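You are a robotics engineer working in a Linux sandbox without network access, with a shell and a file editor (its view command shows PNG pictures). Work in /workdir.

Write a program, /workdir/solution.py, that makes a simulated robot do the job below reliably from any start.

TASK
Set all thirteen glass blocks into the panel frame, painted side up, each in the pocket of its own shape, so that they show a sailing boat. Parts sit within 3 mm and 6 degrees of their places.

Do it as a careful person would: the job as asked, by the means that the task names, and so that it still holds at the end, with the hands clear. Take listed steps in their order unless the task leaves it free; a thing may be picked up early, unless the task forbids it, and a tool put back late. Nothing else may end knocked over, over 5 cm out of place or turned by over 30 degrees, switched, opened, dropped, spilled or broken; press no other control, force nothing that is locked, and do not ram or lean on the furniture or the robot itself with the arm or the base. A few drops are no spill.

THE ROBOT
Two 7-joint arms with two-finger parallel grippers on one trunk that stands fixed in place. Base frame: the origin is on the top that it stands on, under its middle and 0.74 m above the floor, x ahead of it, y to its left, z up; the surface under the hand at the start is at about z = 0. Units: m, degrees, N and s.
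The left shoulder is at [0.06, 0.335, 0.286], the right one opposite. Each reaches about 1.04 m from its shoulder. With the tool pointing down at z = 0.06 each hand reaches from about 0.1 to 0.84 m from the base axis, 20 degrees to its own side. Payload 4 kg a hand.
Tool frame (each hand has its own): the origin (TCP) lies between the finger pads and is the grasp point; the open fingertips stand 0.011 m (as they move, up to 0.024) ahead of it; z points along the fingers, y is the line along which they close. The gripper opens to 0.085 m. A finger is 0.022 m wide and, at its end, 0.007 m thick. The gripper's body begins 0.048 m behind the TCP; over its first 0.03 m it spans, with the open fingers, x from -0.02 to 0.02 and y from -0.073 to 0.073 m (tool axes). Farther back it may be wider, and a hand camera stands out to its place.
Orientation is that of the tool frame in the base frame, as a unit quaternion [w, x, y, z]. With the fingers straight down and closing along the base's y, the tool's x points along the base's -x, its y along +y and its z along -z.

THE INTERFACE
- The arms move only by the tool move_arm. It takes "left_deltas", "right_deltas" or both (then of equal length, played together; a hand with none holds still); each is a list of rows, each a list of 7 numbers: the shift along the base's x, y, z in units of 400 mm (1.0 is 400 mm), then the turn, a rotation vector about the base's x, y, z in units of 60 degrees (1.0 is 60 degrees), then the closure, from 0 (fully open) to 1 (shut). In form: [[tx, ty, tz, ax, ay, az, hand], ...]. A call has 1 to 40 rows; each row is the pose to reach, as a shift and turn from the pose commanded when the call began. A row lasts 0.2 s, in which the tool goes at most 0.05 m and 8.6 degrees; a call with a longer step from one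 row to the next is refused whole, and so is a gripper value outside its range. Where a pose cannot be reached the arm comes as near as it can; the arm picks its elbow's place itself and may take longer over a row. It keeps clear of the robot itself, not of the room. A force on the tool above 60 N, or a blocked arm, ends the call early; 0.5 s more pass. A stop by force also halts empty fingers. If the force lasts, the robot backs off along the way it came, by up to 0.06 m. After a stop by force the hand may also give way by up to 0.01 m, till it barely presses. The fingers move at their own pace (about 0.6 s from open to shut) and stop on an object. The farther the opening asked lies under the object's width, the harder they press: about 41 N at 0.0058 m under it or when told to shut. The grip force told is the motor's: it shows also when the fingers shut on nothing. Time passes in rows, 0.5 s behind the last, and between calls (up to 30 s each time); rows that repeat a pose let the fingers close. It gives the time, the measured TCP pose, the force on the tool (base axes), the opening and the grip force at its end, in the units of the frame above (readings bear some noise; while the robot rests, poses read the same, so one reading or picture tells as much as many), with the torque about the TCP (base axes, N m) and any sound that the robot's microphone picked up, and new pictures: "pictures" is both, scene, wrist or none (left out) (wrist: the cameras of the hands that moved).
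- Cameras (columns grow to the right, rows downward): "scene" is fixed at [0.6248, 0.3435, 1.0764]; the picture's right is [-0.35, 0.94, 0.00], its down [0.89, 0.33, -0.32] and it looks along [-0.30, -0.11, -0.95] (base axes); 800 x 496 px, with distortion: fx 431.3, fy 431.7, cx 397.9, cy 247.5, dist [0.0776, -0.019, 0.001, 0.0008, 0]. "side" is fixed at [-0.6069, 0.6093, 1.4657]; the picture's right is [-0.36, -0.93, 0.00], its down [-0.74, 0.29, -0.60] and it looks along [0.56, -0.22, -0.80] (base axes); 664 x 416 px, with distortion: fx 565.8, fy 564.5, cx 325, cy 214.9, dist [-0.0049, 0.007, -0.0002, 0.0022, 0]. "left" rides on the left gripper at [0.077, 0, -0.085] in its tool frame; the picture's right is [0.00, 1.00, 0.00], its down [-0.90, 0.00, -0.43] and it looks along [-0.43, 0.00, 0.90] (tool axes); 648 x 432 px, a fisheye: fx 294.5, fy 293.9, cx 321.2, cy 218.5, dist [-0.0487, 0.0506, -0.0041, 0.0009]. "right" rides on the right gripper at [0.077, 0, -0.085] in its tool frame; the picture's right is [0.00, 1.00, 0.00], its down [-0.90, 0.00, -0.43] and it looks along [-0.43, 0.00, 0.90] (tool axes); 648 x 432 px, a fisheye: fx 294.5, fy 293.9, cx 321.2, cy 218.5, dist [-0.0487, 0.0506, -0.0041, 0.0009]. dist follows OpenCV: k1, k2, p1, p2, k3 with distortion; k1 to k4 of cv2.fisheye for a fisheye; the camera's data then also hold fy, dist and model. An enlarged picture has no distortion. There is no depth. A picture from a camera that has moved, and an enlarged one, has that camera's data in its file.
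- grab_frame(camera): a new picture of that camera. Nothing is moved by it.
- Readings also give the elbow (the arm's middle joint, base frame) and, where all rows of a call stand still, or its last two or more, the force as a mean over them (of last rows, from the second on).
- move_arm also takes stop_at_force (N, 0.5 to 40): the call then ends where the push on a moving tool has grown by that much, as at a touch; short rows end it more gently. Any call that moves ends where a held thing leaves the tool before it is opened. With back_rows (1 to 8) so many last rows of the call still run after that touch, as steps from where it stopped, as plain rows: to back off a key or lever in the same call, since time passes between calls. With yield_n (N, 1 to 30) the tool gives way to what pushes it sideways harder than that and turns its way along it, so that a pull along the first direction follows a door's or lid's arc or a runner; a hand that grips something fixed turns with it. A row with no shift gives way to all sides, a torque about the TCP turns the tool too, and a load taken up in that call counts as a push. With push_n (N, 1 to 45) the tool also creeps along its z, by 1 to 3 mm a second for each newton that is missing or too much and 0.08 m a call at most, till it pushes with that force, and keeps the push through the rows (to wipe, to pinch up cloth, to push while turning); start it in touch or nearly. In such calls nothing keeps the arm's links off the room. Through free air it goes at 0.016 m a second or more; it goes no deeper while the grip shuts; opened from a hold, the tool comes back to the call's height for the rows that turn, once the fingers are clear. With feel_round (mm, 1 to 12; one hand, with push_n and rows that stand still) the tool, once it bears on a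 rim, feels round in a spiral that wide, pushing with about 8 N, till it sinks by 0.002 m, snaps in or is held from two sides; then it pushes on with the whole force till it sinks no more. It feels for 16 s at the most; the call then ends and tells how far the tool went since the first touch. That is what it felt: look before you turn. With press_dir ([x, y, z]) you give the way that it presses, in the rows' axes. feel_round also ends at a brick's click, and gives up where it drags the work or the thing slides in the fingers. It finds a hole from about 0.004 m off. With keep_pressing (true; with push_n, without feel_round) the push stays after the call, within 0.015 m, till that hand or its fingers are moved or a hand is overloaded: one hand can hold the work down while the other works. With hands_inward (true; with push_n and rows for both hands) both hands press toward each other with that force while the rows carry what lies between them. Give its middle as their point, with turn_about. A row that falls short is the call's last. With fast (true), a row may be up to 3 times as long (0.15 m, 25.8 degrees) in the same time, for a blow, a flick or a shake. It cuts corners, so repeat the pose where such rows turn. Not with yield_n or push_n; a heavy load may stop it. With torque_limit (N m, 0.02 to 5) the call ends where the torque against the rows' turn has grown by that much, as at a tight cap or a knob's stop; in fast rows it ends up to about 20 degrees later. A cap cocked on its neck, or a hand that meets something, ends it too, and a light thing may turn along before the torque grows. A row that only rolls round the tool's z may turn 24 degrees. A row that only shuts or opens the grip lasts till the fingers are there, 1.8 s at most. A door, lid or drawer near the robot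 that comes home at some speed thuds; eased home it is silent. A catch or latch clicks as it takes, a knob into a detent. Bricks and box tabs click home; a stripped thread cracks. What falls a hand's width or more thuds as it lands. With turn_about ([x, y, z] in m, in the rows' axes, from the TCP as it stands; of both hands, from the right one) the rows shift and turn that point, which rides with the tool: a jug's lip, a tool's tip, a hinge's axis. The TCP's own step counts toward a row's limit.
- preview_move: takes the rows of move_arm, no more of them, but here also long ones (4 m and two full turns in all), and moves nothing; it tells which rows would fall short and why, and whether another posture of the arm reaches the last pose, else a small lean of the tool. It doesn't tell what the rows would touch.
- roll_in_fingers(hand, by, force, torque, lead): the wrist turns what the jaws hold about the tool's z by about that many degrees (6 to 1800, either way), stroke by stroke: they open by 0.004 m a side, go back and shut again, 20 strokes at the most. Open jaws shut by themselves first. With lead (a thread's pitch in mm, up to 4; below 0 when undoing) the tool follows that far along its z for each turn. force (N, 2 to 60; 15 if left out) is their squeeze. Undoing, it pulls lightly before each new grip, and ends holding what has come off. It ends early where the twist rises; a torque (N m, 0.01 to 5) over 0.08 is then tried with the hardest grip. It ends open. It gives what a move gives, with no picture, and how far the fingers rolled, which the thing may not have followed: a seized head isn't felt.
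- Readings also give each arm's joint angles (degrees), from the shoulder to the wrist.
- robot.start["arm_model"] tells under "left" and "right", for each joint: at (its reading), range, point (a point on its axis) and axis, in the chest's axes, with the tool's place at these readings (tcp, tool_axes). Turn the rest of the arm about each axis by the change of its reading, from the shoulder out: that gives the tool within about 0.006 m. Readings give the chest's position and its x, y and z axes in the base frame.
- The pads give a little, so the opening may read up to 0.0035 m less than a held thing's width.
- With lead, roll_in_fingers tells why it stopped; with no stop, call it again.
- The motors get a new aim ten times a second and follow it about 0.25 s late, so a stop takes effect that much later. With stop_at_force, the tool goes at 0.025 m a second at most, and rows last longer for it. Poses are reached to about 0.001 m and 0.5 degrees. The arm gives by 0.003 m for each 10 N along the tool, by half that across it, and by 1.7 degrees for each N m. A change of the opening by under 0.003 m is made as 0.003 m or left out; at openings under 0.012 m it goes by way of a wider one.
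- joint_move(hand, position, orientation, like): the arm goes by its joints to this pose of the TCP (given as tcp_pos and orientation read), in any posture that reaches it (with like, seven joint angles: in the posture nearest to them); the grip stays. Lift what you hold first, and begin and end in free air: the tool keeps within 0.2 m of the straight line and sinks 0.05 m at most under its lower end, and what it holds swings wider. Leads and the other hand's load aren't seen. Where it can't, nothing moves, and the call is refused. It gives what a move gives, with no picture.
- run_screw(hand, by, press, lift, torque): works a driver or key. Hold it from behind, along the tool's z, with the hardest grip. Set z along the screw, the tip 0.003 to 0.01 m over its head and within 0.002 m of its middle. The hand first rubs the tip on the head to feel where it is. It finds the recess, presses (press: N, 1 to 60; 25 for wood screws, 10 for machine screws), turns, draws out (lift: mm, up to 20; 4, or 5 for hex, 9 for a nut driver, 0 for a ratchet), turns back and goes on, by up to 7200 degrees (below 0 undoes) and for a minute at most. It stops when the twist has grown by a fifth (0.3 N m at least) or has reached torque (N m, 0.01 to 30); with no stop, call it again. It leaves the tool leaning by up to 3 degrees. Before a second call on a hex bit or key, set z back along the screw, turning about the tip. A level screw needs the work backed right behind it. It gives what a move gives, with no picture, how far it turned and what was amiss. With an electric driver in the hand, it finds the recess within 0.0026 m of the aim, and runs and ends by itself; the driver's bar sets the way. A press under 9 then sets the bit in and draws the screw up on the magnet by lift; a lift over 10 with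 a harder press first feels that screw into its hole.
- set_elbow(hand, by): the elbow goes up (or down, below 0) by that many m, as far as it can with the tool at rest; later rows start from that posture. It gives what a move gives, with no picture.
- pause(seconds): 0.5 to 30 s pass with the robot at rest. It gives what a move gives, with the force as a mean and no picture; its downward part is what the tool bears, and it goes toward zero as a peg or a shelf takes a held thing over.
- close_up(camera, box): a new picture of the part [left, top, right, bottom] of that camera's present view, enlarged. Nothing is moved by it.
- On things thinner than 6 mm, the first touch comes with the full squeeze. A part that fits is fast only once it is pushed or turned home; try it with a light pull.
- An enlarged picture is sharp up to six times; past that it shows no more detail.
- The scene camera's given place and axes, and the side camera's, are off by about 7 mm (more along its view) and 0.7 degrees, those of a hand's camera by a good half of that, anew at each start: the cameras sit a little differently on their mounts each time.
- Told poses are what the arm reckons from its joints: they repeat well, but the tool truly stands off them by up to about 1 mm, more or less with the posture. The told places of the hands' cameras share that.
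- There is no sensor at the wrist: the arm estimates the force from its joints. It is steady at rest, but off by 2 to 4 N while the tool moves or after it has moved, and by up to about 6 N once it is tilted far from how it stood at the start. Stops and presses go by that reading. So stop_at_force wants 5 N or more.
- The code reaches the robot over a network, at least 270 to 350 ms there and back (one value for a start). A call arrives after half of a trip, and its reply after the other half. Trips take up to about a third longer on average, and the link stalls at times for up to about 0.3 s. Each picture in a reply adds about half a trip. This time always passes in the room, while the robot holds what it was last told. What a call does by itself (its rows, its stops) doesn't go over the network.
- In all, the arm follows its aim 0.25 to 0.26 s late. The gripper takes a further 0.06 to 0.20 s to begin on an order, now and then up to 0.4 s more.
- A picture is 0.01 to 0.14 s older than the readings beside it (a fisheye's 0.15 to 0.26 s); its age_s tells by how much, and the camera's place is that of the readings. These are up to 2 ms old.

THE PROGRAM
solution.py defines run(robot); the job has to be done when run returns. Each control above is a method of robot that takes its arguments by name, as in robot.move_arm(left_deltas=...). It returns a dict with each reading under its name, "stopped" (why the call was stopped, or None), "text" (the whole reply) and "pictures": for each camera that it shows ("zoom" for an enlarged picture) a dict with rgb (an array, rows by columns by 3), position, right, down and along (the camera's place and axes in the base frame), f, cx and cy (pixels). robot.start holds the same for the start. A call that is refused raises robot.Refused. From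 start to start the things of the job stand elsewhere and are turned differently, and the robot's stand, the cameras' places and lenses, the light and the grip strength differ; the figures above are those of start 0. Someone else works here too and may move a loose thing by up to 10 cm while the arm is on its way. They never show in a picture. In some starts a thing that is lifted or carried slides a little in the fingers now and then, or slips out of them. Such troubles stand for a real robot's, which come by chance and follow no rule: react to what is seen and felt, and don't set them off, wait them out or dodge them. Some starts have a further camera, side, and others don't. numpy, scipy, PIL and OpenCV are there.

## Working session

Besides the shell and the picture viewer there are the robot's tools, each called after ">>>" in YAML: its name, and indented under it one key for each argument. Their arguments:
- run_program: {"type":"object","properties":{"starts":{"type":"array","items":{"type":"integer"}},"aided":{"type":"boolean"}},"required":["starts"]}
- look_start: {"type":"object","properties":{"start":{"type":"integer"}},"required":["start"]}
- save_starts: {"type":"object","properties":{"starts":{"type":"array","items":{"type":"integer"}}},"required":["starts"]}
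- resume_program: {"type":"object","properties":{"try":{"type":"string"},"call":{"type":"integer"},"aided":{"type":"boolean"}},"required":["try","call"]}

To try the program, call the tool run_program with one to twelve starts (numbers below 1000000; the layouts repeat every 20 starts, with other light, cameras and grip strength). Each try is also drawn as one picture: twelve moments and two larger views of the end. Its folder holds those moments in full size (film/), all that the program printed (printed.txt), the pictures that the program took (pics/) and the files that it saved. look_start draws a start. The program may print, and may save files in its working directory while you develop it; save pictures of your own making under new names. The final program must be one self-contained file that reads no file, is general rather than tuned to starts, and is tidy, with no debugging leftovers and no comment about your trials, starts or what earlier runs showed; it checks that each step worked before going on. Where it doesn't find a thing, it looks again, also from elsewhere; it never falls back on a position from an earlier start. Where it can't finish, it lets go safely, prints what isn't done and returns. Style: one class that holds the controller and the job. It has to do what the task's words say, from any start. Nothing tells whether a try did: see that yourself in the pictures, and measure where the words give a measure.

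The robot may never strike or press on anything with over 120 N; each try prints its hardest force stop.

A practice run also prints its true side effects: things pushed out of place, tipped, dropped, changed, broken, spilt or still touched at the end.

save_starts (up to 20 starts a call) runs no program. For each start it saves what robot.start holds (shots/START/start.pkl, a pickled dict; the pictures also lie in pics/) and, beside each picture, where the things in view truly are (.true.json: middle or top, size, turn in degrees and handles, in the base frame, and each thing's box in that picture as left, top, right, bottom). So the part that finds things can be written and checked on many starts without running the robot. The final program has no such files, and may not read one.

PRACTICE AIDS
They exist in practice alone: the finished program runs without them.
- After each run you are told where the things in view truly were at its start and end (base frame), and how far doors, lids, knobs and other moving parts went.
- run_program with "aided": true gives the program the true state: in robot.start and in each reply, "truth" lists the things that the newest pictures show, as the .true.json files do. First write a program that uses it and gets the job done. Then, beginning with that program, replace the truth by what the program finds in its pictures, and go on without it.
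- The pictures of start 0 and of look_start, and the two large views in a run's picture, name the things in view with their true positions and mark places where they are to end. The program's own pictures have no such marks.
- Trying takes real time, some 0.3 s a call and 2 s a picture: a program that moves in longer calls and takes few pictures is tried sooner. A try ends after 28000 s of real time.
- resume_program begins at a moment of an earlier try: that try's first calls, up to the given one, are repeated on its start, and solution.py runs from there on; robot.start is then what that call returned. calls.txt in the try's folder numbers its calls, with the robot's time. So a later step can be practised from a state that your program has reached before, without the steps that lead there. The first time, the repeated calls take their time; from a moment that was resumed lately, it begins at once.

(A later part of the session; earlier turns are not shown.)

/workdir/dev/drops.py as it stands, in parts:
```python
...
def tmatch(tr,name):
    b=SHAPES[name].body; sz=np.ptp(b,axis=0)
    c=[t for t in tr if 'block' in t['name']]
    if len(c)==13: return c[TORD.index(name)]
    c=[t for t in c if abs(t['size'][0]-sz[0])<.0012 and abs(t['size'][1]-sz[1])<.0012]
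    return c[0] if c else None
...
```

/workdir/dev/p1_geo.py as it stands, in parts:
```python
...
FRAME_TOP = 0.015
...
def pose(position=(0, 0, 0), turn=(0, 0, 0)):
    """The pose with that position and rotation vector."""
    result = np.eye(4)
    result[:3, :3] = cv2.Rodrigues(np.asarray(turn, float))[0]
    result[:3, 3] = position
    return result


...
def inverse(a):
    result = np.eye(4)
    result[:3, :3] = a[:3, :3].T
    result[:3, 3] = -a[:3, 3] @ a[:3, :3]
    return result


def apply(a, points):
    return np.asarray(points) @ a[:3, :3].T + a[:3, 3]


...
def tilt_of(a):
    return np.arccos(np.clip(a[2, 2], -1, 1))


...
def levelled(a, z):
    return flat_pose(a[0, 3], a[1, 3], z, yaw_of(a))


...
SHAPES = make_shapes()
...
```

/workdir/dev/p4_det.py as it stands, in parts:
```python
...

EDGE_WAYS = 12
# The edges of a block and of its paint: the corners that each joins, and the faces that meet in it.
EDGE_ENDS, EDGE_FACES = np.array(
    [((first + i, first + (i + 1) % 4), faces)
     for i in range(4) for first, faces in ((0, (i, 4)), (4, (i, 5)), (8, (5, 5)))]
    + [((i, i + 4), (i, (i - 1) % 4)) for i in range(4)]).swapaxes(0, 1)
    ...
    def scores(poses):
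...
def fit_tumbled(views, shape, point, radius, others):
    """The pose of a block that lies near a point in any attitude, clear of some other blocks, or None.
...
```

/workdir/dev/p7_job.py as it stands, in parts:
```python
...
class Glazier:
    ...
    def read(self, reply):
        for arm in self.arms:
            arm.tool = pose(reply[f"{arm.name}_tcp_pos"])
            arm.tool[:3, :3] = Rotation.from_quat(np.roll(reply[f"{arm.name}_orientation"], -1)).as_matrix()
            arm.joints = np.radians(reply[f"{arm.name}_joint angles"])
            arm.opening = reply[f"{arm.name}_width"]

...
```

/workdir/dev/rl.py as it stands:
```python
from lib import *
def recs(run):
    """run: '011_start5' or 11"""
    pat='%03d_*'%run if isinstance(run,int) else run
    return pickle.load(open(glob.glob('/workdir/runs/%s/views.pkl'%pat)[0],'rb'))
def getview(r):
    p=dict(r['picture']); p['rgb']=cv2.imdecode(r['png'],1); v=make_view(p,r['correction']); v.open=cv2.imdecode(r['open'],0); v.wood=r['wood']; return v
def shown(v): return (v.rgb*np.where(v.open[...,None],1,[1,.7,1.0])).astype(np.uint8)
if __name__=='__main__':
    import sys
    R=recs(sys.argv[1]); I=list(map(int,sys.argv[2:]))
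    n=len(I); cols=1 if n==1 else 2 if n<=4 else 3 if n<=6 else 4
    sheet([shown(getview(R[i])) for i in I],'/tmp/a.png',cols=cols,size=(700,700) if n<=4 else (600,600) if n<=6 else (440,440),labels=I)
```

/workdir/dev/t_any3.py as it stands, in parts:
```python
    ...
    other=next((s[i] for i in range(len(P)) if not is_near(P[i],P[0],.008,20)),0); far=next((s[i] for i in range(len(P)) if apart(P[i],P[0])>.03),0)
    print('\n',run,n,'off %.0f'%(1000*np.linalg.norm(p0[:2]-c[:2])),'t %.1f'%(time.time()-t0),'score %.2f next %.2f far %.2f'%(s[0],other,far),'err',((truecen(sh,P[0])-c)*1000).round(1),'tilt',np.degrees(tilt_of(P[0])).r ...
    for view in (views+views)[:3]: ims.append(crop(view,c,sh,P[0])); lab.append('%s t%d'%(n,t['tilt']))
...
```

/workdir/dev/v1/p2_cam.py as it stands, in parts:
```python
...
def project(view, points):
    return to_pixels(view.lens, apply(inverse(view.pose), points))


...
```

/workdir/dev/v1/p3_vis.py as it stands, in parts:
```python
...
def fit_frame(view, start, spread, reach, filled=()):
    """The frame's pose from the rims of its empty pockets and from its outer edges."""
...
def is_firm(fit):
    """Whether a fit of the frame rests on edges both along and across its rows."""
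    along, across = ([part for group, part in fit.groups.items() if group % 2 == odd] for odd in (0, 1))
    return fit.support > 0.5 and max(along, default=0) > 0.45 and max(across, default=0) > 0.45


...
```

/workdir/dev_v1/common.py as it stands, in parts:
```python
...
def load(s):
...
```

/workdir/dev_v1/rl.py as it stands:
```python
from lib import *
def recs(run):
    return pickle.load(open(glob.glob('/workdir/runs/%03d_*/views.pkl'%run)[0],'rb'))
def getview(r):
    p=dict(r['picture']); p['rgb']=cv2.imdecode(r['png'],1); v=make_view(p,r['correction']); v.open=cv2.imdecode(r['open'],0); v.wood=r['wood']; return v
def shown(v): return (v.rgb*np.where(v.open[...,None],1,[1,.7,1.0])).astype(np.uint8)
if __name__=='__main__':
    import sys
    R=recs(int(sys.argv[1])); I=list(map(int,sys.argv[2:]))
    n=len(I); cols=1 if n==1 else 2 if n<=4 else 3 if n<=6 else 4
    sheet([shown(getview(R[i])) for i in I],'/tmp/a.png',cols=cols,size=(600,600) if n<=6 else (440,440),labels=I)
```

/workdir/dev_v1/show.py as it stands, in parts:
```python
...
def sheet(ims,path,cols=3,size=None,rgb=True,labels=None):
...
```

```bash
cd /workdir/dev; python3 story.py 015_start40; python3 story.py 015_start49
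```

```text
17 T navy l[0,0,0,0] g037 c0.54  flat SEATED 
34 T teal l[0,180,0,0] g019 c1.60  flat SEATED 
48 T blue r[0,180,0,0] g052 c0.59  flat SEATED 
65 T left sky r[0,0,0,0] g040 c0.31  flat DROP look(left sky) flat 
80 T left sky l[0,180,0,0] g050 c0.42  flat SEATED 
96 T white l[0,180,0,0] g050 c0.22  flat DROP look(white) tumbled@28 z32/t19 
114 T white l[0,0,0,0] g050 c0.23  z32/t19 SEATED 
128 T orange l[0,0,0,0] g049 c0.37  flat DROP look(orange) tumbled@35 z18/t90 !relay_plan !relay_plan !relay_plan 
146 T orange l[0,180,20,0] g021 c4.49 RELAY t40.0 z18/t90 SLIP look(orange) flat 
160 T orange l[0,180,0,0] g044 c0.10  flat SEATED 
173 T right sky l[0,0,0,0] g047 c0.40  flat DROP look(right sky) !fit_tumbled@45 !look_for 
192 T pale blue l[0,0,0,0] g027 c0.71  flat SEATED 
205 T cream l[0,0,0,0] g048 c0.50  flat DROP SLIP look(cream) tumbled@52 z14/t88 !relay_plan !relay_plan !relay_plan !relay_plan 
223 T cream l[0,180,0,0] g029 c2.59 RELAY t40.0 z14/t88 !refit_tumbled@54 look(cream) !stand_back !travel !stand_back !travel !stand_back !travel !stand_back !travel !stand_back !travel !look_for 
234 T yellow l[0,0,0,0] g050 c0.47  flat STOP( stopped in row 2 (left hand) !lower STOP( stopped in row 2 (left hand) !lower STOP( stopped in row 2 (left hand) !lower STOP( stopped in row 2 (left hand) !lower STOP( stopped in row 2 (left hand) !lower STOP( stopped in row 2 (left hand) !lower STOP( stopped in row 2 (left hand) !lower STOP( stopped in row 3 (left hand) !lower !insert STOP( stopped in row 4 (left hand) flat 
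283 T yellow l[0,180,0,0] g050 c0.22  flat SEATED 
296 T aqua l[0,0,0,0] g052 c0.32  flat DROP look(aqua) tumbled@71 z19/t91 !relay_plan !relay_plan !relay_plan 
313 T aqua l[0,180,20,0] g016 c5.30 RELAY t40.0 z19/t91 z29/t40 [TRUE t0 top22] 
325 T aqua l[0,0,0,0] g032 c1.27  !refit_tumbled@74 look(aqua) flat 
336 T aqua l[0,180,0,0] g053 c0.61  flat SEATED 
350 T red l[0,180,0,0] g040 c0.47  flat DROP look(red) !fit_tumbled@83 !look_for 
368 T green r[0,0,0,0] g026 c0.91  flat SEATED 
 search right sky !stand_back !travel look(right sky) SEATED 
455 T cream l[0,0,0,0] g053 c0.64  flat DROP look(cream) tumbled@126 z-1/t179 !relay_plan !relay_plan !relay_plan !relay_plan !relay_plan !relay_plan !relay_plan !relay_plan !relay_plan 
473 T cream l[0,180,0,0] g049 c2.34 RELAY t180.0 z-1/t179 STOP( stopped in row 4 (left hand) z0/t180 !relay_plan !relay_plan !relay_plan !relay_plan !relay_plan !relay_plan !relay_plan !relay_plan 
485 T cream l[0,0,40,0] g008 c10.49 RELAY t90.0 z0/t180 z15/t90 !relay_plan !relay_plan !relay_plan 
498 T cream l[0,0,10,0] g049 c2.88 RELAY t40.0 z15/t90 STOP( stopped in row 4 (left hand) !refit_tumbled@132 look(cream) flat 
517 T cream l[0,0,0,0] g053 c0.64  flat SEATED 
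531 T red l[0,0,0,0] g039 c0.76  look(red) tumbled@141 z-2/t178 !relay_plan !relay_plan !relay_plan !relay_plan !relay_plan !relay_plan !relay_plan !relay_plan 
541 T red l[0,0,-50,0] g009 c12.42 RELAY t90.0 z-2/t178 z39/t90 !relay_plan !relay_plan !relay_plan 
555 T red l[1,180,0,0] g048 c2.57 RELAY t40.0 z39/t90 !refit_tumbled@145 look(red) flat 
574 T red l[0,0,0,0] g039 c0.37  flat DROP look(red) flat 
589 T red l[0,180,0,0] g040 c0.47  flat SLIP look(red) flat 
604 T red l[0,0,8,0] g035 c0.74  flat SEATED 
 check_panel 

16 T navy r[0,0,16,0] g039 c1.05  flat SEATED 
30 T teal l[0,180,16,0] g033 c1.67  flat SEATED 
47 T blue r[0,0,16,0] g023 c1.62  flat SEATED 
64 T left sky l[0,180,0,0] g048 c0.59  flat DROP look(left sky) tumbled@22 SEATED 
85 T white l[0,180,0,0] g037 c0.50  flat DROP look(white) tumbled@26 z36/t2 
105 T white l[0,0,0,0] g034 c0.23  z37/t2 SEATED 
118 T orange l[0,0,0,0] g026 c0.56  flat DROP look(orange) flat 
133 T orange l[0,180,0,0] g026 c0.54  flat !take look(orange) flat 
147 T orange l[0,180,8,0] g034 c0.54  flat SEATED 
160 T right sky r[0,0,0,0] g050 c0.40  flat DROP look(right sky) tumbled@43 z28/t27 
180 T right sky r[0,0,-8,0] g052 c0.93  z28/t27 SEATED 
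194 T pale blue r[0,0,8,0] g045 c1.05  flat DROP look(pale blue) tumbled@50 z43/t16 
212 T pale blue l[0,180,0,0] g041 c0.65  z43/t16 SEATED 
228 T cream l[0,0,0,0] g047 c0.52  flat DROP look(cream) tumbled@57 z0/t179 !relay_plan !relay_plan !relay_plan !relay_plan !relay_plan !relay_plan !relay_plan !relay_plan 
245 T cream l[0,180,-30,0] g023 c5.28 RELAY t90.0 z0/t179 z15/t90 !relay_plan !relay_plan !relay_plan 
257 T cream l[0,180,0,0] g035 c2.51 RELAY t40.0 z15/t90 STOP( stopped in row 4 (left hand) !refit_tumbled@61 look(cream) flat 
277 T cream l[0,0,0,0] g047 c0.29  flat SEATED 
290 T yellow l[0,180,0,0] g036 c0.40  flat DROP look(yellow) tumbled@70 z51/t1 
307 T yellow l[0,0,0,0] g029 c0.49  z51/t1 SEATED 
320 T aqua l[0,0,0,0] g038 c0.56  flat DROP look(aqua) tumbled@77 z-1/t179 !relay_plan !relay_plan !relay_plan !relay_plan !relay_plan !relay_plan !relay_plan !relay_plan !relay_plan 
338 T aqua l[0,180,0,0] g049 c2.35 RELAY t180.0 z-1/t179 z0/t180 !relay_plan !relay_plan !relay_plan !relay_plan !relay_plan !relay_plan !relay_plan !relay_plan 
349 T aqua l[0,180,50,0] g013 c8.25 RELAY t90.0 z0/t180 z19/t90 !relay_plan !relay_plan !relay_plan 
363 T aqua l[0,0,0,0] g050 c2.68 RELAY t40.0 z19/t90 z29/t40 [TRUE t0 top22] 
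377 T aqua l[0,0,8,0] g025 c1.64  !refit_tumbled@84 look(aqua) flat 
387 T aqua l[0,180,0,0] g037 c0.40  flat FEEL SEATED 
401 T red l[0,0,0,0] g018 c1.82  flat DROP look(red) flat 
417 T red r[0,0,8,0] g057 c1.03  flat SEATED 
433 T green r[0,0,0,0] g054 c0.49  flat DROP look(green) tumbled@99 z36/t2 
451 T green r[0,180,0,0] g037 c0.49  look(green) z37/t2 
457 T green r[0,180,8,0] g041 c0.95  z36/t2 SEATED 
 check_panel look(navy) SEATED 
```

```bash
cd /workdir/dev; awk '$1>=223 && $1<=250' ../runs/015_start40/trace.txt | grep -v paint | cut -c1-260 | head -70; echo; awk '$1>=133 && $1<=142' ../runs/015_start49/trace.txt | grep -v paint| cut -c1-260;  echo; awk '$1>=608 && $1<=610' ../runs/015_start48/trace.txt | grep -v relay_plan | cut -c1-260 | head -20
```

```text
223  526.7     view 52 left zoom
223  526.7     = fit_frame <417.8 171.7 15.0 y-134.3 t0.0> -> fit(<417.8 171.7 15.0 y-134.3 t0.0> s=0.00 n=0 e=inf {}) 
223  526.7     = fit_frame <417.8 171.7 15.0 y-134.3 t0.0> -> fit(<417.8 171.7 15.0 y-134.3 t0.0> s=0.00 n=0 e=inf {}) 
223  526.7     = fit_resting cream -> None 
223  526.7     = fit_resting cream -> None 
223  526.7     = fit_resting cream -> None 
223  526.7     = fit_resting yellow -> None 
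223  526.7     = fit_tumbled cream -> <744.8 216.4 14.4 y-39.0 t87.7> (16.2s)
223  526.7     note cream <744.8 216.4 14.4 y-39.0 t87.7>  
223  526.7   = look_for -> True (16.7s)
223  526.7 = direct_plan cream -> None 
223  526.7 = relay_plan cream -> None 
223  526.7 = relay_plan cream -> None 
223  526.7 = relay_plan cream -> plan(left kind=[0, 180.0, 0.0, 0.0] gcost=0.20 turn=90 b=0 l=0 gap=0.029 cost=2.59 q=[8.0, 64.0, 0.0, 34.0, -1.0, 83.0, 30.0] goal=<386.0 -40.0 26.4 y51.7 t40.0>) (0.7s)
223  526.7 = relay_plan cream -> None 
223  526.7 = relay_plan cream -> None 
223  526.7 transfer cream plan(left kind=[0, 180.0, 0.0, 0.0] gcost=0.20 turn=90 b=0 l=0 gap=0.029 cost=2.59 q=[8.0, 64.0, 0.0, 34.0, -1.0, 83.0, 30.0] goal=<386.0 -40.0 26.4 y51.7 t40.0>)
223  526.7     = stand_back right -> True 
224  546.8     joint_move left  [0.7376, 0.2256, 0.1191] w 0.0853 F [-3.4, -0.2, 0.9] g 0.2 q [8.6, 63.7, 1.7, 34.3, -2.5, 82.5, 30.2] dq 1.7 dx 3 
224  546.8   = travel left -> True 
224  546.8   verify left cream <744.8 216.4 14.4 y-39.0 t87.7> 0.0300
225  546.8     view 53 left zoom
225  546.8     = refit_tumbled cream -> <744.8 215.9 14.4 y-39.0 t87.7> 
225  546.8     note cream <744.8 215.9 14.4 y-39.0 t87.7>  
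225  546.8   = verify -> True 
226  546.8   = in_reach left -> True 
226  546.8   take left cream <744.8 215.9 14.4 y-39.0 t87.7> ns
227  549.5     move_arm left 4 [0.7366, 0.2228, 0.0741] w 0.0533 F [-2.4, -0.9, -0.1] g 0.0 q [8.7, 66.0, 1.4, 37.4, -2.6, 77.6, 30.3]  
228  552.0     move_arm left 3 [0.737, 0.2236, 0.0389] w 0.0533 F [-2.7, -0.7, 2.9] g 0.1 q [8.8, 67.7, 1.4, 40.3, -2.4, 72.6, 30.3]  
229  553.6     move_arm left 3 [0.7371, 0.2236, 0.0391] w 0.0387 F [-2.3, -0.7, 3.6] g 39.5 q [8.8, 67.6, 1.5, 40.3, -2.5, 72.6, 29.9]  
229  553.6   = take -> True 
230  560.5   move_arm left 29 [0.3563, -0.0766, 0.0788] w 0.0387 F [-1.4, 1.7, 0.7] g 39.7 q [70.1, 61.4, -10.7, 69.8, -135.8, -88.0, 32.9]  
230  560.5   set_down left cream <386.0 -40.0 26.4 y51.7 t40.0> <-25.2 -0.0 -10.0 y-180.0 t92.4>
231  563.6     move_arm left 4 [0.3707, -0.0603, 0.0348] w 0.0387 F [-2.1, -1.2, 4.8] g 39.7 q [68.4, 64.7, -10.2, 72.2, -134.2, -83.1, 30.1]  
231  563.6     let_go left cream <386.0 -40.0 26.4 y51.7 t40.0>
232  565.3       move_arm left 3 [0.3708, -0.0602, 0.0342] w 0.0437 F [-2.7, -1.2, 2.4] g 0.1 q [68.1, 64.6, -10.4, 72.2, -134.4, -82.9, 30.4]  
233  567.3       move_arm left 6 [0.3354, -0.1048, 0.1141] w 0.044 F [-0.5, -1.0, 1.7] g 0.0 q [72.6, 61.0, -11.3, 62.5, -137.6, -95.0, 35.9]  
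233  567.3       verify left cream <386.0 -40.0 26.4 y51.7 t40.0> 0.0400
234  567.3         view 54 left zoom
234  567.3         = refit_tumbled cream -> None 
234  567.3         look_for cream <386.0 -40.0 26.4 y51.7 t40.0>
234  567.3           look_at [left, right] [0.386, -0.04, 0.026] 0.2600 []
234  567.3               = stand_back left -> False (2.4s)
234  567.3             = travel right -> False (2.4s)
234  567.3               = stand_back left -> False (2.2s)
234  567.3             = travel right -> False (2.2s)
234  567.3               = stand_back left -> False (2.2s)
234  567.3             = travel right -> False (2.2s)
234  567.3               = stand_back left -> False (2.3s)
234  567.3             = travel right -> False (2.3s)
234  567.3               = stand_back left -> False (2.3s)
234  567.3             = travel right -> False (2.3s)
234  567.3         = look_for -> False (11.5s)
234  567.3       = verify -> False (11.7s)
234  567.3 = direct_plan yellow -> plan(left kind=[0, 0.0, 0.0, 0.0] gcost=0.00 turn=-59 b=0 l=0 gap=0.050 cost=0.47 q=[-2.0, 38.0, -0.0, 91.0, 0.0, 51.0, 77.0] goal=<430.1 79.9 29.1 y45.7 t0.0>) 
234  567.3 transfer yellow plan(left kind=[0, 0.0, 0.0, 0.0] gcost=0.00 turn=-59 b=0 l=0 gap=0.050 cost=0.47 q=[-2.0, 38.0, -0.0, 91.0, 0.0, 51.0, 77.0] goal=<430.1 79.9 29.1 y45.7 t0.0>)
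234  567.3     = stand_back right -> True 
235  582.5     joint_move left  [0.5646, -0.0221, 0.2641] w 0.044 F [-1.4, -1.6, 0.5] g 0.1 q [55.9, 35.1, -2.7, 90.1, -113.8, -59.3, 32.0] dq 1.8 dx 4 
236  585.5     joint_move left  [0.5828, 0.1355, 0.3409] w 0.044 F [-1.4, -1.4, -0.4] g 0.0 q [38.3, 9.2, 5.5, 117.9, -91.2, -23.3, 28.1] dq 4.0 dx 3 
237  588.0     joint_move left  [0.563, -0.0766, 0.2966] w 0.044 F [0.6, 2.3, 0.4] g 0.2 q [34.1, 21.6, -1.2, 105.8, -83.2, 7.6, 49.9] dq 4.4 dx 7 
238  590.7     joint_move left  [0.46, -0.1969, 0.2592] w 0.044 F [-2.7, -0.5, -2.0] g 0.0 q [31.0, 34.1, -6.5, 93.4, -70.1, 39.3, 65.9] dq 3.5 dx 7 
239  593.5     joint_move left  [0.5503, 0.0445, 0.1614] w 0.0437 F [-1.3, -1.7, 0.2] g 0.1 q [15.0, 35.7, -2.1, 92.4, -35.6, 45.7, 71.7] dq 0.6 dx 2 
240  596.3     joint_move left  [0.5627, 0.3504, 0.112] w 0.0437 F [-3.3, -0.4, 0.5] g 0.0 q [-3.0, 37.9, -0.8, 90.7, 0.6, 51.6, 77.0] dq 0.7 dx 2 
240  596.3   = travel left -> True 
240  596.3   verify left yellow <562.2 349.9 22.0 y104.9 t0.0> 0.0300
241  596.3     view 55 left zoom
241  596.3     = fit_resting yellow -> <562.1 350.1 21.8 y104.9 t0.3> 
241  596.3     note yellow <562.1 350.1 21.8 y104.9 t0.3>  
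241  596.3   = verify -> True 
242  596.3   = in_reach left -> True 

133  362.5     view 32 left zoom
133  362.5     = fit_frame <375.1 288.3 15.0 y-135.1 t0.0> -> fit(<374.6 288.6 15.2 y-135.1 t0.1> s=0.94 n=286 e=0.10 {4: 0.98, 5: 0.95, 6: 0.96, 7: 0.87}) 
133  362.5     = fit_frame <375.1 288.3 15.0 y-135.1 t0.0> -> fit(<374.6 288.6 15.2 y-135.1 t0.1> s=0.94 n=286 e=0.10 {4: 0.98, 5: 0.95, 6: 0.96, 7: 0.87}) 
133  362.5     = fit_resting orange -> None 
133  362.5     = fit_resting aqua -> None 
133  362.5     = fit_resting red -> <648.5 207.0 22.4 y123.9 t0.1> 
133  362.5     note red <648.5 207.0 22.4 y123.9 t0.1>  
133  362.5     = fit_resting orange -> <531.1 331.0 21.7 y-148.9 t0.1> 
133  362.5     = fit_resting right sky -> None 
133  362.5     = fit_resting pale blue -> None 
133  362.5     = fit_resting cream -> <516.8 200.5 21.4 y94.9 t0.2> 
133  362.5     note cream <516.8 200.5 21.4 y94.9 t0.2>  
133  362.5     = fit_resting cream -> None 
133  362.5     = fit_resting cream -> None 
133  362.5     note orange <531.1 331.0 21.7 y-148.9 t0.1>  
133  362.5   = look_for -> True (0.6s)
133  362.5 = direct_plan orange -> plan(left kind=[0, 180.0, 0.0, 0.0] gcost=0.00 turn=14 b=0 l=0 gap=0.026 cost=0.54 q=[-0.0, 35.0, -0.0, 97.0, 0.0, 48.0, 149.0] goal=<368.1 255.9 29.2 y-135.1 t0.0>) (0.5s)
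133  362.5 transfer orange plan(left kind=[0, 180.0, 0.0, 0.0] gcost=0.00 turn=14 b=0 l=0 gap=0.026 cost=0.54 q=[-0.0, 35.0, -0.0, 97.0, 0.0, 48.0, 149.0] goal=<368.1 255.9 29.2 y-135.1 t0.0>)
133  362.5     = stand_back right -> True 
134  372.5     joint_move left  [0.5328, 0.3318, 0.1117] w 0.0852 F [1.5, -0.8, -0.5] g 0.1 q [-2.2, 34.7, -2.6, 97.4, 1.8, 47.9, 147.8] dq 2.6 dx 7 
134  372.5   = travel left -> True 
134  372.5   verify left orange <531.1 331.0 22.0 y-148.9 t0.0> 0.0300
135  372.5     view 33 left zoom
135  372.5     = fit_resting orange -> <531.4 332.2 21.6 y-149.0 t0.2> 
135  372.5     = fit_frame <375.1 288.3 15.0 y-135.1 t0.0> -> fit(<375.2 289.5 15.0 y-135.1 t0.0> s=1.00 n=71 e=0.04 {2: 1.0, 3: 1.0, 4: 1.0, 6: 1.0, 7: 1.0}) 
135  372.5     = fit_frame <375.1 288.3 15.0 y-135.1 t0.0> -> fit(<375.2 289.5 15.0 y-135.1 t0.0> s=1.00 n=71 e=0.04 {2: 1.0, 3: 1.0, 4: 1.0, 6: 1.0, 7: 1.0}) 
135  372.5     note orange <531.4 332.2 21.6 y-149.0 t0.2>  
135  372.5   = verify -> True 
136  372.5   = in_reach left -> True 
136  372.5   take left orange <531.4 332.2 22.0 y-149.0 t0.0> ns
137  375.1     move_arm left 4 [0.5328, 0.3336, 0.0667] w 0.0592 F [2.0, 2.3, -0.4] g 0.0 q [-2.3, 39.4, -2.7, 99.0, 2.7, 42.0, 147.1]  
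138  377.6     move_arm left 3 [0.5328, 0.3329, 0.0317] w 0.0592 F [1.6, 0.4, 1.0] g 0.1 q [-1.6, 42.9, -1.5, 100.7, 1.4, 36.4, 148.3]  
139  379.6     move_arm left 3 [0.5328, 0.3328, 0.0317] w 0.0128 F [2.6, -0.5, -1.2] g 0.0 q [-1.1, 42.8, -1.1, 100.9, 1.7, 36.1, 147.8]  
140  381.5     move_arm left 3 [0.5328, 0.3328, 0.0317] w 0.0597 F [2.6, -0.5, -1.2] g 0.1 q [-1.1, 42.8, -1.1, 100.9, 1.7, 36.1, 147.8]  
141  383.6     move_arm left 6 [0.533, 0.3326, 0.1119] w 0.0597 F [4.2, -0.5, -3.4] g 0.0 q [-2.0, 34.7, -2.5, 97.5, 2.2, 47.6, 147.3]  
141  383.6   = take -> False 
141  383.6   verify left orange <531.4 332.2 22.0 y-149.0 t0.0> 0.0800
142  383.6     view 34 left zoom
142  383.6     = fit_resting orange -> None 
142  383.6     = fit_resting orange -> None 
142  383.6     = fit_resting right sky -> None 
142  383.6     = fit_resting pale blue -> None 
142  383.6     = fit_resting cream -> None 
142  383.6     = fit_resting cream -> None 
142  383.6     = fit_resting cream -> None 
142  383.6     look_for orange <531.4 332.2 22.0 y-149.0 t0.0>
142  383.6       look_at [left, right] [0.531, 0.332, 0.022] 0.2600 []
142  383.6           = stand_back right -> True 

608 1622.7     view 127 left zoom
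608 1622.7     = fit_frame <323.1 -125.1 15.0 y-90.8 t0.0> -> fit(<323.0 -125.5 15.0 y-90.8 t0.0> s=0.95 n=139 e=0.11 {0: 1.0, 1: 1.0, 4: 0.58, 5: 1.0, 6: 1.0, 7: 1.0}) 
608 1622.7     = fit_frame <323.1 -125.1 15.0 y-90.8 t0.0> -> fit(<323.0 -125.5 15.0 y-90.8 t0.0> s=0.95 n=139 e=0.11 {0: 1.0, 1: 1.0, 4: 0.58, 5: 1.0, 6: 1.0, 7: 1.0}) 
608 1622.7     = fit_resting green -> None 
608 1622.7     = fit_tumbled green -> <161.0 -184.8 -0.3 y29.3 t176.3> (14.4s)
608 1622.7     note green <161.0 -184.8 -0.3 y29.3 t176.3>  
608 1622.7   = look_for -> True (14.7s)
608 1622.7 = direct_plan green -> None 
608 1622.7 transfer green plan(left kind=[0, 180.0, -30.0, 0.0] gcost=2.29 turn=90 b=0 l=0 gap=0.008 cost=11.07 q=[116.0, 37.0, 22.0, 108.0, 31.0, 33.0, 74.0] goal=<452.0 50.0 22.5 y-105.6 t90.0>)
608 1622.7     = stand_back right -> True 
609 1644.2     joint_move left  [0.2307, -0.1823, 0.1324] w 0.0852 F [-2.2, 1.6, 1.8] g 0.0 q [94.3, 38.2, 14.1, 93.4, 22.9, 45.2, 22.5] dq 2.5 dx 8 
610 1645.7     joint_move left  [0.2286, -0.1864, 0.1215] w 0.0852 F [-1.7, 1.1, 0.9] g 0.1 q [96.8, 38.6, 17.1, 96.4, 22.9, 39.4, 26.4] dq 1.3 dx 3 
610 1645.7     REFUSED joint_move it found no way there; nothing moved {'hand': 'left', 'position': [0.11608178115399893, -0.16249086984452818, 0.10964234834938327], 'like': [116.19550207058353, 36.762252587896, 22.055399003382874, 107.67814352261246, 30.51547
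610 1645.7   = travel left -> False 
610 1645.7 = direct_plan green -> None 
610 1645.7 transfer green plan(left kind=[0, 180.0, -30.0, 0.0] gcost=2.89 turn=90 b=0 l=0 gap=0.008 cost=11.54 q=[116.0, 37.0, 22.0, 108.0, 31.0, 33.0, 74.0] goal=<452.0 50.0 22.5 y-105.6 t90.0>)
610 1645.7     = stand_back right -> True 
610 1645.7     REFUSED joint_move it found no way there; nothing moved {'hand': 'left', 'position': [0.11608178115399893, -0.16249086984452818, 0.10964234834938327], 'like': [116.19550207058353, 36.762252587896, 22.055399003382874, 107.67814352261246, 30.51547
610 1645.7   = travel left -> False 
610 1645.7 = direct_plan green -> None 
```

```bash
cd /workdir/dev; cat > t_any4.py <<'EOF'
from drops import *
import time
def wire(im,view,shape,P,M,col):
    uv=project(view,apply(P,shape.corners))@M[:,:2].T+M[:,2]
    for a,b in EDGE_ENDS:
        if a<8: cv2.line(im,*[tuple(np.round(uv[k]*16).astype(int).tolist()) for k in(a,b)],col if min(a,b)<4 else (255,255,0),1,cv2.LINE_AA,4)
def crop(view,c,shape=None,P=None,S=300):
    uv=project(view,c); r=view.lens.focus[0]*.065/np.linalg.norm(view.pose[:3,3]-c); h=S/2
    M=np.array([[h/r,0,h-uv[0]*h/r],[0,h/r,h-uv[1]*h/r]]); im=cv2.warpAffine(view.rgb.astype(np.uint8),M,(S,S),flags=cv2.INTER_CUBIC)
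    if P is not None: wire(im,view,shape,P,M,(255,0,255))
    return im
def truecen(sh,P):
    b=sh.body; return apply(P,[*(b.min(0)+b.max(0))/2,-.011])
if __name__=='__main__':
  ims=[];lab=[]
  for run,v,n in [('015_start42',35,'white'),('015_start42',49,'pale blue'),('015_start40',45,'right sky'),('015_start40',83,'red')]:
    R=recs(run); t=tmatch(R[v]['truth'],n); c=np.array(t['centre']); print(run,n,t['centre'],t['tilt'],t['foot_top_z'])
    for i in range(v-2,v+1): ims.append(crop(getview(R[i]),c)); lab.append('%s %d t%d'%(n,i,t['tilt']))
  sheet(ims,'/tmp/b.png',cols=6,labels=lab)
EOF
python3 t_any4.py; grep -h "look_for" ../runs/015_start42/trace.txt | grep -v "=" | sed -n 2,5p;  grep -h "look_for" ../runs/015_start40/trace.txt | grep -v "=" | sed -n 5,12p
```

```text
015_start42 white [0.267, -0.17, 0.026] 90 [0.0, 0.052]
015_start42 pale blue [0.4, 0.046, 0.026] 0 [0.015, 0.037]
015_start40 right sky [0.377, 0.088, 0.026] 0 [0.015, 0.037]
015_start40 red [0.575, 0.083, 0.011] 180 [0.0, 0.022]
108  273.5         look_for left sky <512.0 -160.0 28.9 y-127.8 t40.0>
140  352.1   look_for white <261.6 -116.7 22.0 y-100.7 t0.0>
177  453.6   look_for right sky <336.4 -94.5 22.0 y-90.9 t0.0>
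207  533.1   look_for pale blue <400.0 47.2 22.0 y-96.6 t0.0>
184  427.3   look_for right sky <374.9 87.3 22.0 y-156.0 t0.0>
216  511.0   look_for cream <694.3 244.2 22.0 y-73.0 t0.0>
234  567.3         look_for cream <386.0 -40.0 26.4 y51.7 t40.0>
306  715.5   look_for aqua <463.5 287.0 22.0 y-133.7 t0.0>
330  787.9     look_for aqua <541.0 323.5 29.2 y40.2 t40.0>
361  852.4   look_for red <529.1 134.0 22.0 y-124.5 t0.0>
450 1046.5   look_for right sky <374.9 101.9 28.9 y-134.1 t0.0>
466 1088.3   look_for cream <439.9 60.0 22.0 y158.8 t0.0>
```

View /tmp/b.png

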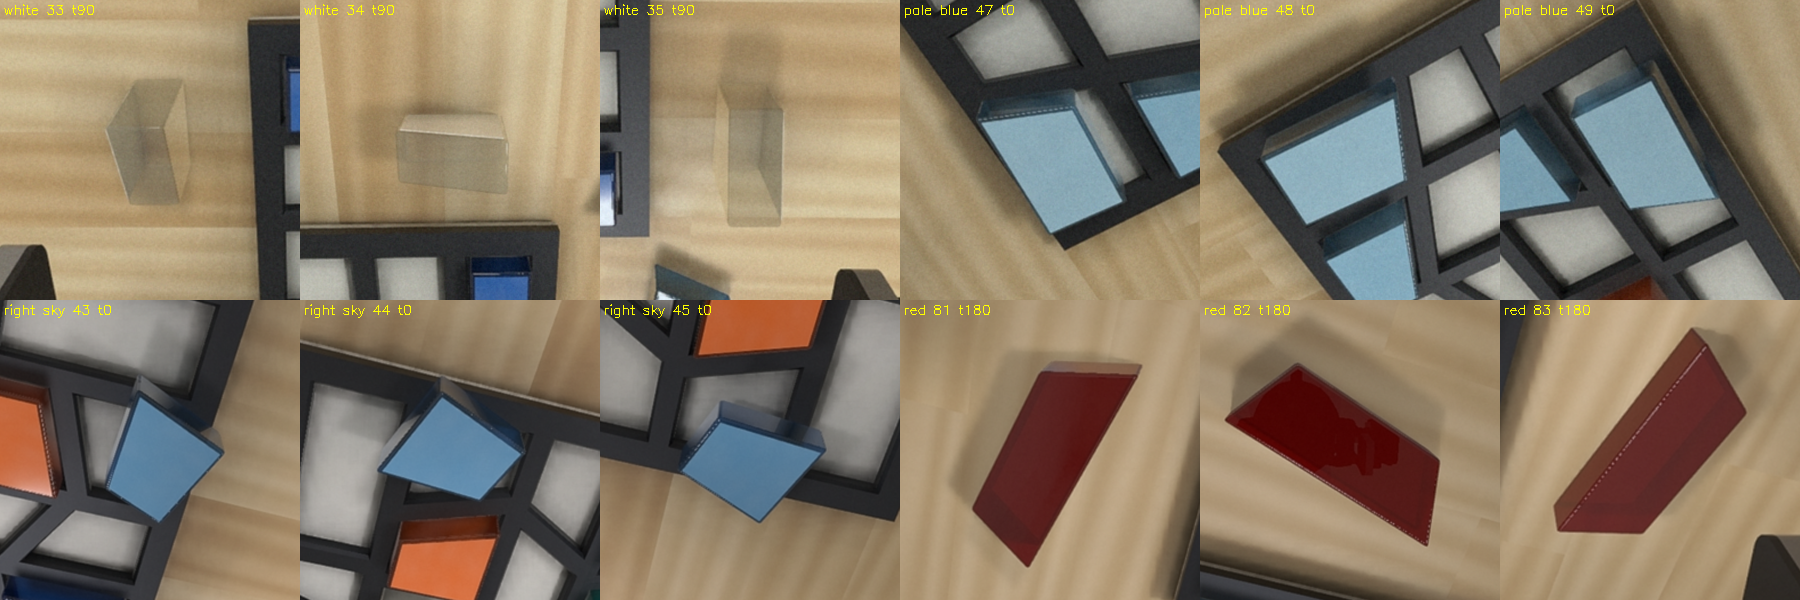

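```bash
cd /workdir/dev; cat > mkset.py <<'EOF'
from drops import *
out=[]
def add(run,R,idx,n,guess):
    t=tmatch(R[idx[-1]]['truth'],n) or tmatch(R[idx[0]]['truth'],n)
    if t is None: print('no truth',run,idx,n); return
    r=R[idx[-1]]; frame=R[idx[0]]['frame']; poses=[]
    for k,i in enumerate(idx):
        v=getview(R[i]); f=fit_frame(v,levelled(frame,FRAME_TOP),(0.003,0.003,0.0003,0.0015,0.0015,0.02),0.004,r['seated'])
        if is_firm(f):
            if k: v.pose=frame@inverse(f.pose)@v.pose
            else: frame=f.pose
        poses.append(v.pose)
    others={**{m:p for m,p in r['places'].items() if m!=n},**{m:frame@SHAPES[m].seat for m in r['seated'] if m!=n}}
    out.append(dict(run=run,idx=idx,name=n,guess=guess,truth=t,recs=[R[i] for i in idx],poses=poses,others=others,frame=frame))
for run,v,n in [('014_start40',37,'right sky'),('014_start40',44,'cream'),('014_start42',58,'right sky'),('014_start42',65,'cream'),('014_start49',31,'orange'),('014_start49',59,'pale blue'),('014_start49',80,'red'),('014_start48',88,'green')]:
    R=recs(run); add(run,R,[v,v+1,v+2],n,R[v]['places'][n][:3,3])
for f in sorted(sum((glob.glob('/workdir/runs/%s*/trace.txt'%p) for p in sys.argv[1:]),[])):
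    run=f.split('/')[-2]; R=recs(run); idx=[]
    for l in open(f):
        t=l[11:].strip(); m=re.match(r'look_for (.*?) <(\S+) (\S+) (\S+)',t)
        if m: n=m.group(1); guess=np.array([float(x) for x in m.groups()[1:]])/1000; idx=[]
        m=re.match(r'view (\d+)',t)
        if m: idx.append(int(m.group(1)))
        if t.startswith('= fit_tumbled'): add(run,R,idx[:],n,guess)
pickle.dump(out,open('set.pkl','wb')); print(len(out))
EOF
python3 mkset.py 015; cat > t_set.py <<'EOF'
from t_any4 import *
import inspect
S=pickle.load(open('set.pkl','rb'))
src=open('p4_det.py').read(); src=src[src.index('EDGE_WAYS = '):]
src=re.sub(r'return poses\[scores.argmax\(\)\] if scores.max\(\) > \S+ else None\n\n\ndef refit','return poses[np.argsort(-scores)],np.sort(scores)[::-1]\n\n\ndef refit',src)
for a in sys.argv[2:]:
    o,n=a.split('=>'); assert o in src,o; src=src.replace(o,n)
exec(src)
def views_of(c):
    vs=[getview(r) for r in c['recs']]
    for v,p in zip(vs,c['poses']): v.pose=p
    return vs
if __name__=='__main__':
  I=eval(sys.argv[1])
  for i in I:
    if i>=len(S): break
    c=S[i]; n=c['name']; sh=SHAPES[n]; t=c['truth']; cen=np.array(t['centre']); t0=time.time()
    P,s=fit_tumbled(views_of(c),sh,c['guess'],.14,list(c['others'].values()))
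    err=np.linalg.norm(truecen(sh,P[0])-cen)*1000; far=next((s[k] for k in range(len(P)) if np.linalg.norm(truecen(sh,P[k])-cen)>.025),0)
    ok=err<5 and abs(np.degrees(tilt_of(P[0]))-t['tilt'])<6
    print(i,c['run'][4:],c['idx'][-1],n,'off %.0f'%(1000*np.abs(c['guess'][:2]-cen[:2]).max()),'t%d z%.0f'%(t['tilt'],t['foot_top_z'][0]*1000),'| score %.2f far %.2f err %.1f tilt %.0f'%(s[0],far,err,np.degrees(tilt_of(P[0]))),'' if ok else 'MISS','%.0fs'%(time.time()-t0),flush=True)
EOF
export OMP_NUM_THREADS=1; (python3 t_set.py "range(1,99,2)" > /tmp/s1.txt 2>&1 &); python3 t_set.py "range(0,99,2)" > /tmp/s0.txt; sleep 10; sort -n /tmp/s0.txt /tmp/s1.txt
```

```text
52
0 start40 39 right sky off 24 t90 z0 | score 0.62 far 0.41 err 0.3 tilt 90  17s
1 start40 46 cream off 77 t90 z-13 | score 0.53 far 0.36 err 2.1 tilt 88  17s
2 start42 60 right sky off 19 t90 z0 | score 0.58 far 0.33 err 2.0 tilt 91  15s
3 start42 67 cream off 25 t83 z1 | score 0.60 far 0.34 err 1.8 tilt 83  15s
4 start49 33 orange off 28 t93 z7 | score 0.60 far 0.38 err 2.0 tilt 92  15s
5 start49 61 pale blue off 21 t90 z0 | score 0.58 far 0.29 err 1.0 tilt 88  15s
6 start49 82 red off 33 t90 z0 | score 0.54 far 0.36 err 1.6 tilt 89  15s
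7 start48 90 green off 21 t40 z-1 | score 0.58 far 0.31 err 1.6 tilt 41  15s
8 start40 28 white off 17 t21 z0 | score 0.44 far 0.30 err 0.6 tilt 18  16s
9 start40 35 orange off 33 t90 z0 | score 0.56 far 0.35 err 1.2 tilt 90  16s
10 start40 45 right sky off 2 t0 z15 | score 0.40 far 0.29 err 1.5 tilt 4  16s
11 start40 52 cream off 41 t90 z0 | score 0.60 far 0.31 err 1.6 tilt 88  15s
12 start40 71 aqua off 25 t90 z0 | score 0.54 far 0.31 err 1.6 tilt 90  16s
13 start40 83 red off 51 t180 z0 | score 0.34 far 0.31 err 2.2 tilt 178  16s
14 start40 126 cream off 85 t180 z0 | score 0.49 far 0.41 err 0.7 tilt 179  16s
15 start40 141 red off 3 t180 z0 | score 0.54 far 0.32 err 1.6 tilt 178  17s
16 start42 24 left sky off 46 t90 z0 | score 0.57 far 0.34 err 1.5 tilt 90  15s
17 start42 35 white off 53 t90 z0 | score 0.36 far 0.36 err 75.6 tilt 89 MISS 14s
18 start42 42 right sky off 10 t13 z7 | score 0.44 far 0.37 err 2.0 tilt 14  15s
19 start42 49 pale blue off 1 t0 z15 | score 0.41 far 0.29 err 1.6 tilt 1  14s
20 start42 56 yellow off 31 t90 z0 | score 0.54 far 0.35 err 2.2 tilt 90  15s
21 start42 67 aqua off 6 t0 z7 | score 0.43 far 0.36 err 1.7 tilt 2  15s
22 start42 77 green off 3 t10 z6 | score 0.49 far 0.38 err 2.2 tilt 11  14s
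23 start42 119 white off 182 t90 z0 | score 0.33 far 0.33 err 187.7 tilt 48 MISS 14s
24 start42 122 white off 268 t90 z0 | score 0.36 far 0.36 err 220.7 tilt 78 MISS 14s
25 start42 125 white off 51 t90 z0 | score 0.37 far 0.37 err 59.2 tilt 88 MISS 14s
26 start42 128 white off 163 t90 z0 | score 0.35 far 0.35 err 152.0 tilt 89 MISS 14s
27 start42 131 white off 272 t90 z0 | score 0.29 far 0.29 err 287.5 tilt 68 MISS 14s
28 start42 204 white off 183 t90 z0 | score 0.36 far 0.36 err 198.8 tilt 48 MISS 14s
29 start42 207 white off 268 t90 z0 | score 0.33 far 0.33 err 241.7 tilt 78 MISS 14s
30 start42 210 white off 52 t90 z0 | score 0.40 far 0.40 err 1.2 tilt 88  14s
31 start42 218 white off 13 t40 z-1 | score 0.53 far 0.27 err 2.4 tilt 41  13s
32 start48 22 left sky off 5 t0 z15 | score 0.57 far 0.39 err 0.6 tilt 1  14s
33 start48 29 white off 34 t20 z-6 | score 0.44 far 0.34 err 0.5 tilt 19  14s
34 start48 36 orange off 3 t0 z29 | score 0.48 far 0.32 err 1.0 tilt 1  14s
35 start48 43 right sky off 52 t180 z0 | score 0.52 far 0.31 err 1.6 tilt 178  13s
36 start48 47 right sky off 4 t180 z0 | score 0.56 far 0.40 err 1.9 tilt 178  15s
37 start48 62 pale blue off 0 t0 z29 | score 0.47 far 0.28 err 1.0 tilt 1  16s
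38 start48 77 yellow off 47 t90 z0 | score 0.57 far 0.30 err 1.4 tilt 91  14s
39 start48 83 yellow off 8 t180 z0 | score 0.51 far 0.31 err 1.5 tilt 178  15s
40 start48 96 aqua off 64 t180 z0 | score 0.55 far 0.32 err 2.1 tilt 179  15s
41 start48 109 red off 21 t90 z0 | score 0.51 far 0.37 err 1.3 tilt 87  14s
42 start48 114 red off 16 t180 z0 | score 0.43 far 0.31 err 2.0 tilt 176  14s
43 start48 127 green off 60 t180 z0 | score 0.44 far 0.30 err 0.8 tilt 176  15s
44 start49 22 left sky off 4 t0 z7 | score 0.42 far 0.35 err 1.3 tilt 2  14s
45 start49 26 white off 2 t0 z15 | score 0.48 far 0.32 err 0.6 tilt 1  15s
46 start49 43 right sky off 16 t27 z0 | score 0.51 far 0.38 err 0.7 tilt 25  15s
47 start49 50 pale blue off 11 t15 z12 | score 0.46 far 0.44 err 1.5 tilt 16  14s
48 start49 57 cream off 68 t180 z0 | score 0.55 far 0.40 err 2.0 tilt 177  15s
49 start49 70 yellow off 1 t0 z29 | score 0.47 far 0.39 err 2.0 tilt 2  15s
50 start49 77 aqua off 60 t180 z0 | score 0.51 far 0.37 err 2.7 tilt 179  14s
51 start49 99 green off 13 t0 z15 | score 0.45 far 0.41 err 1.5 tilt 4  14s
```

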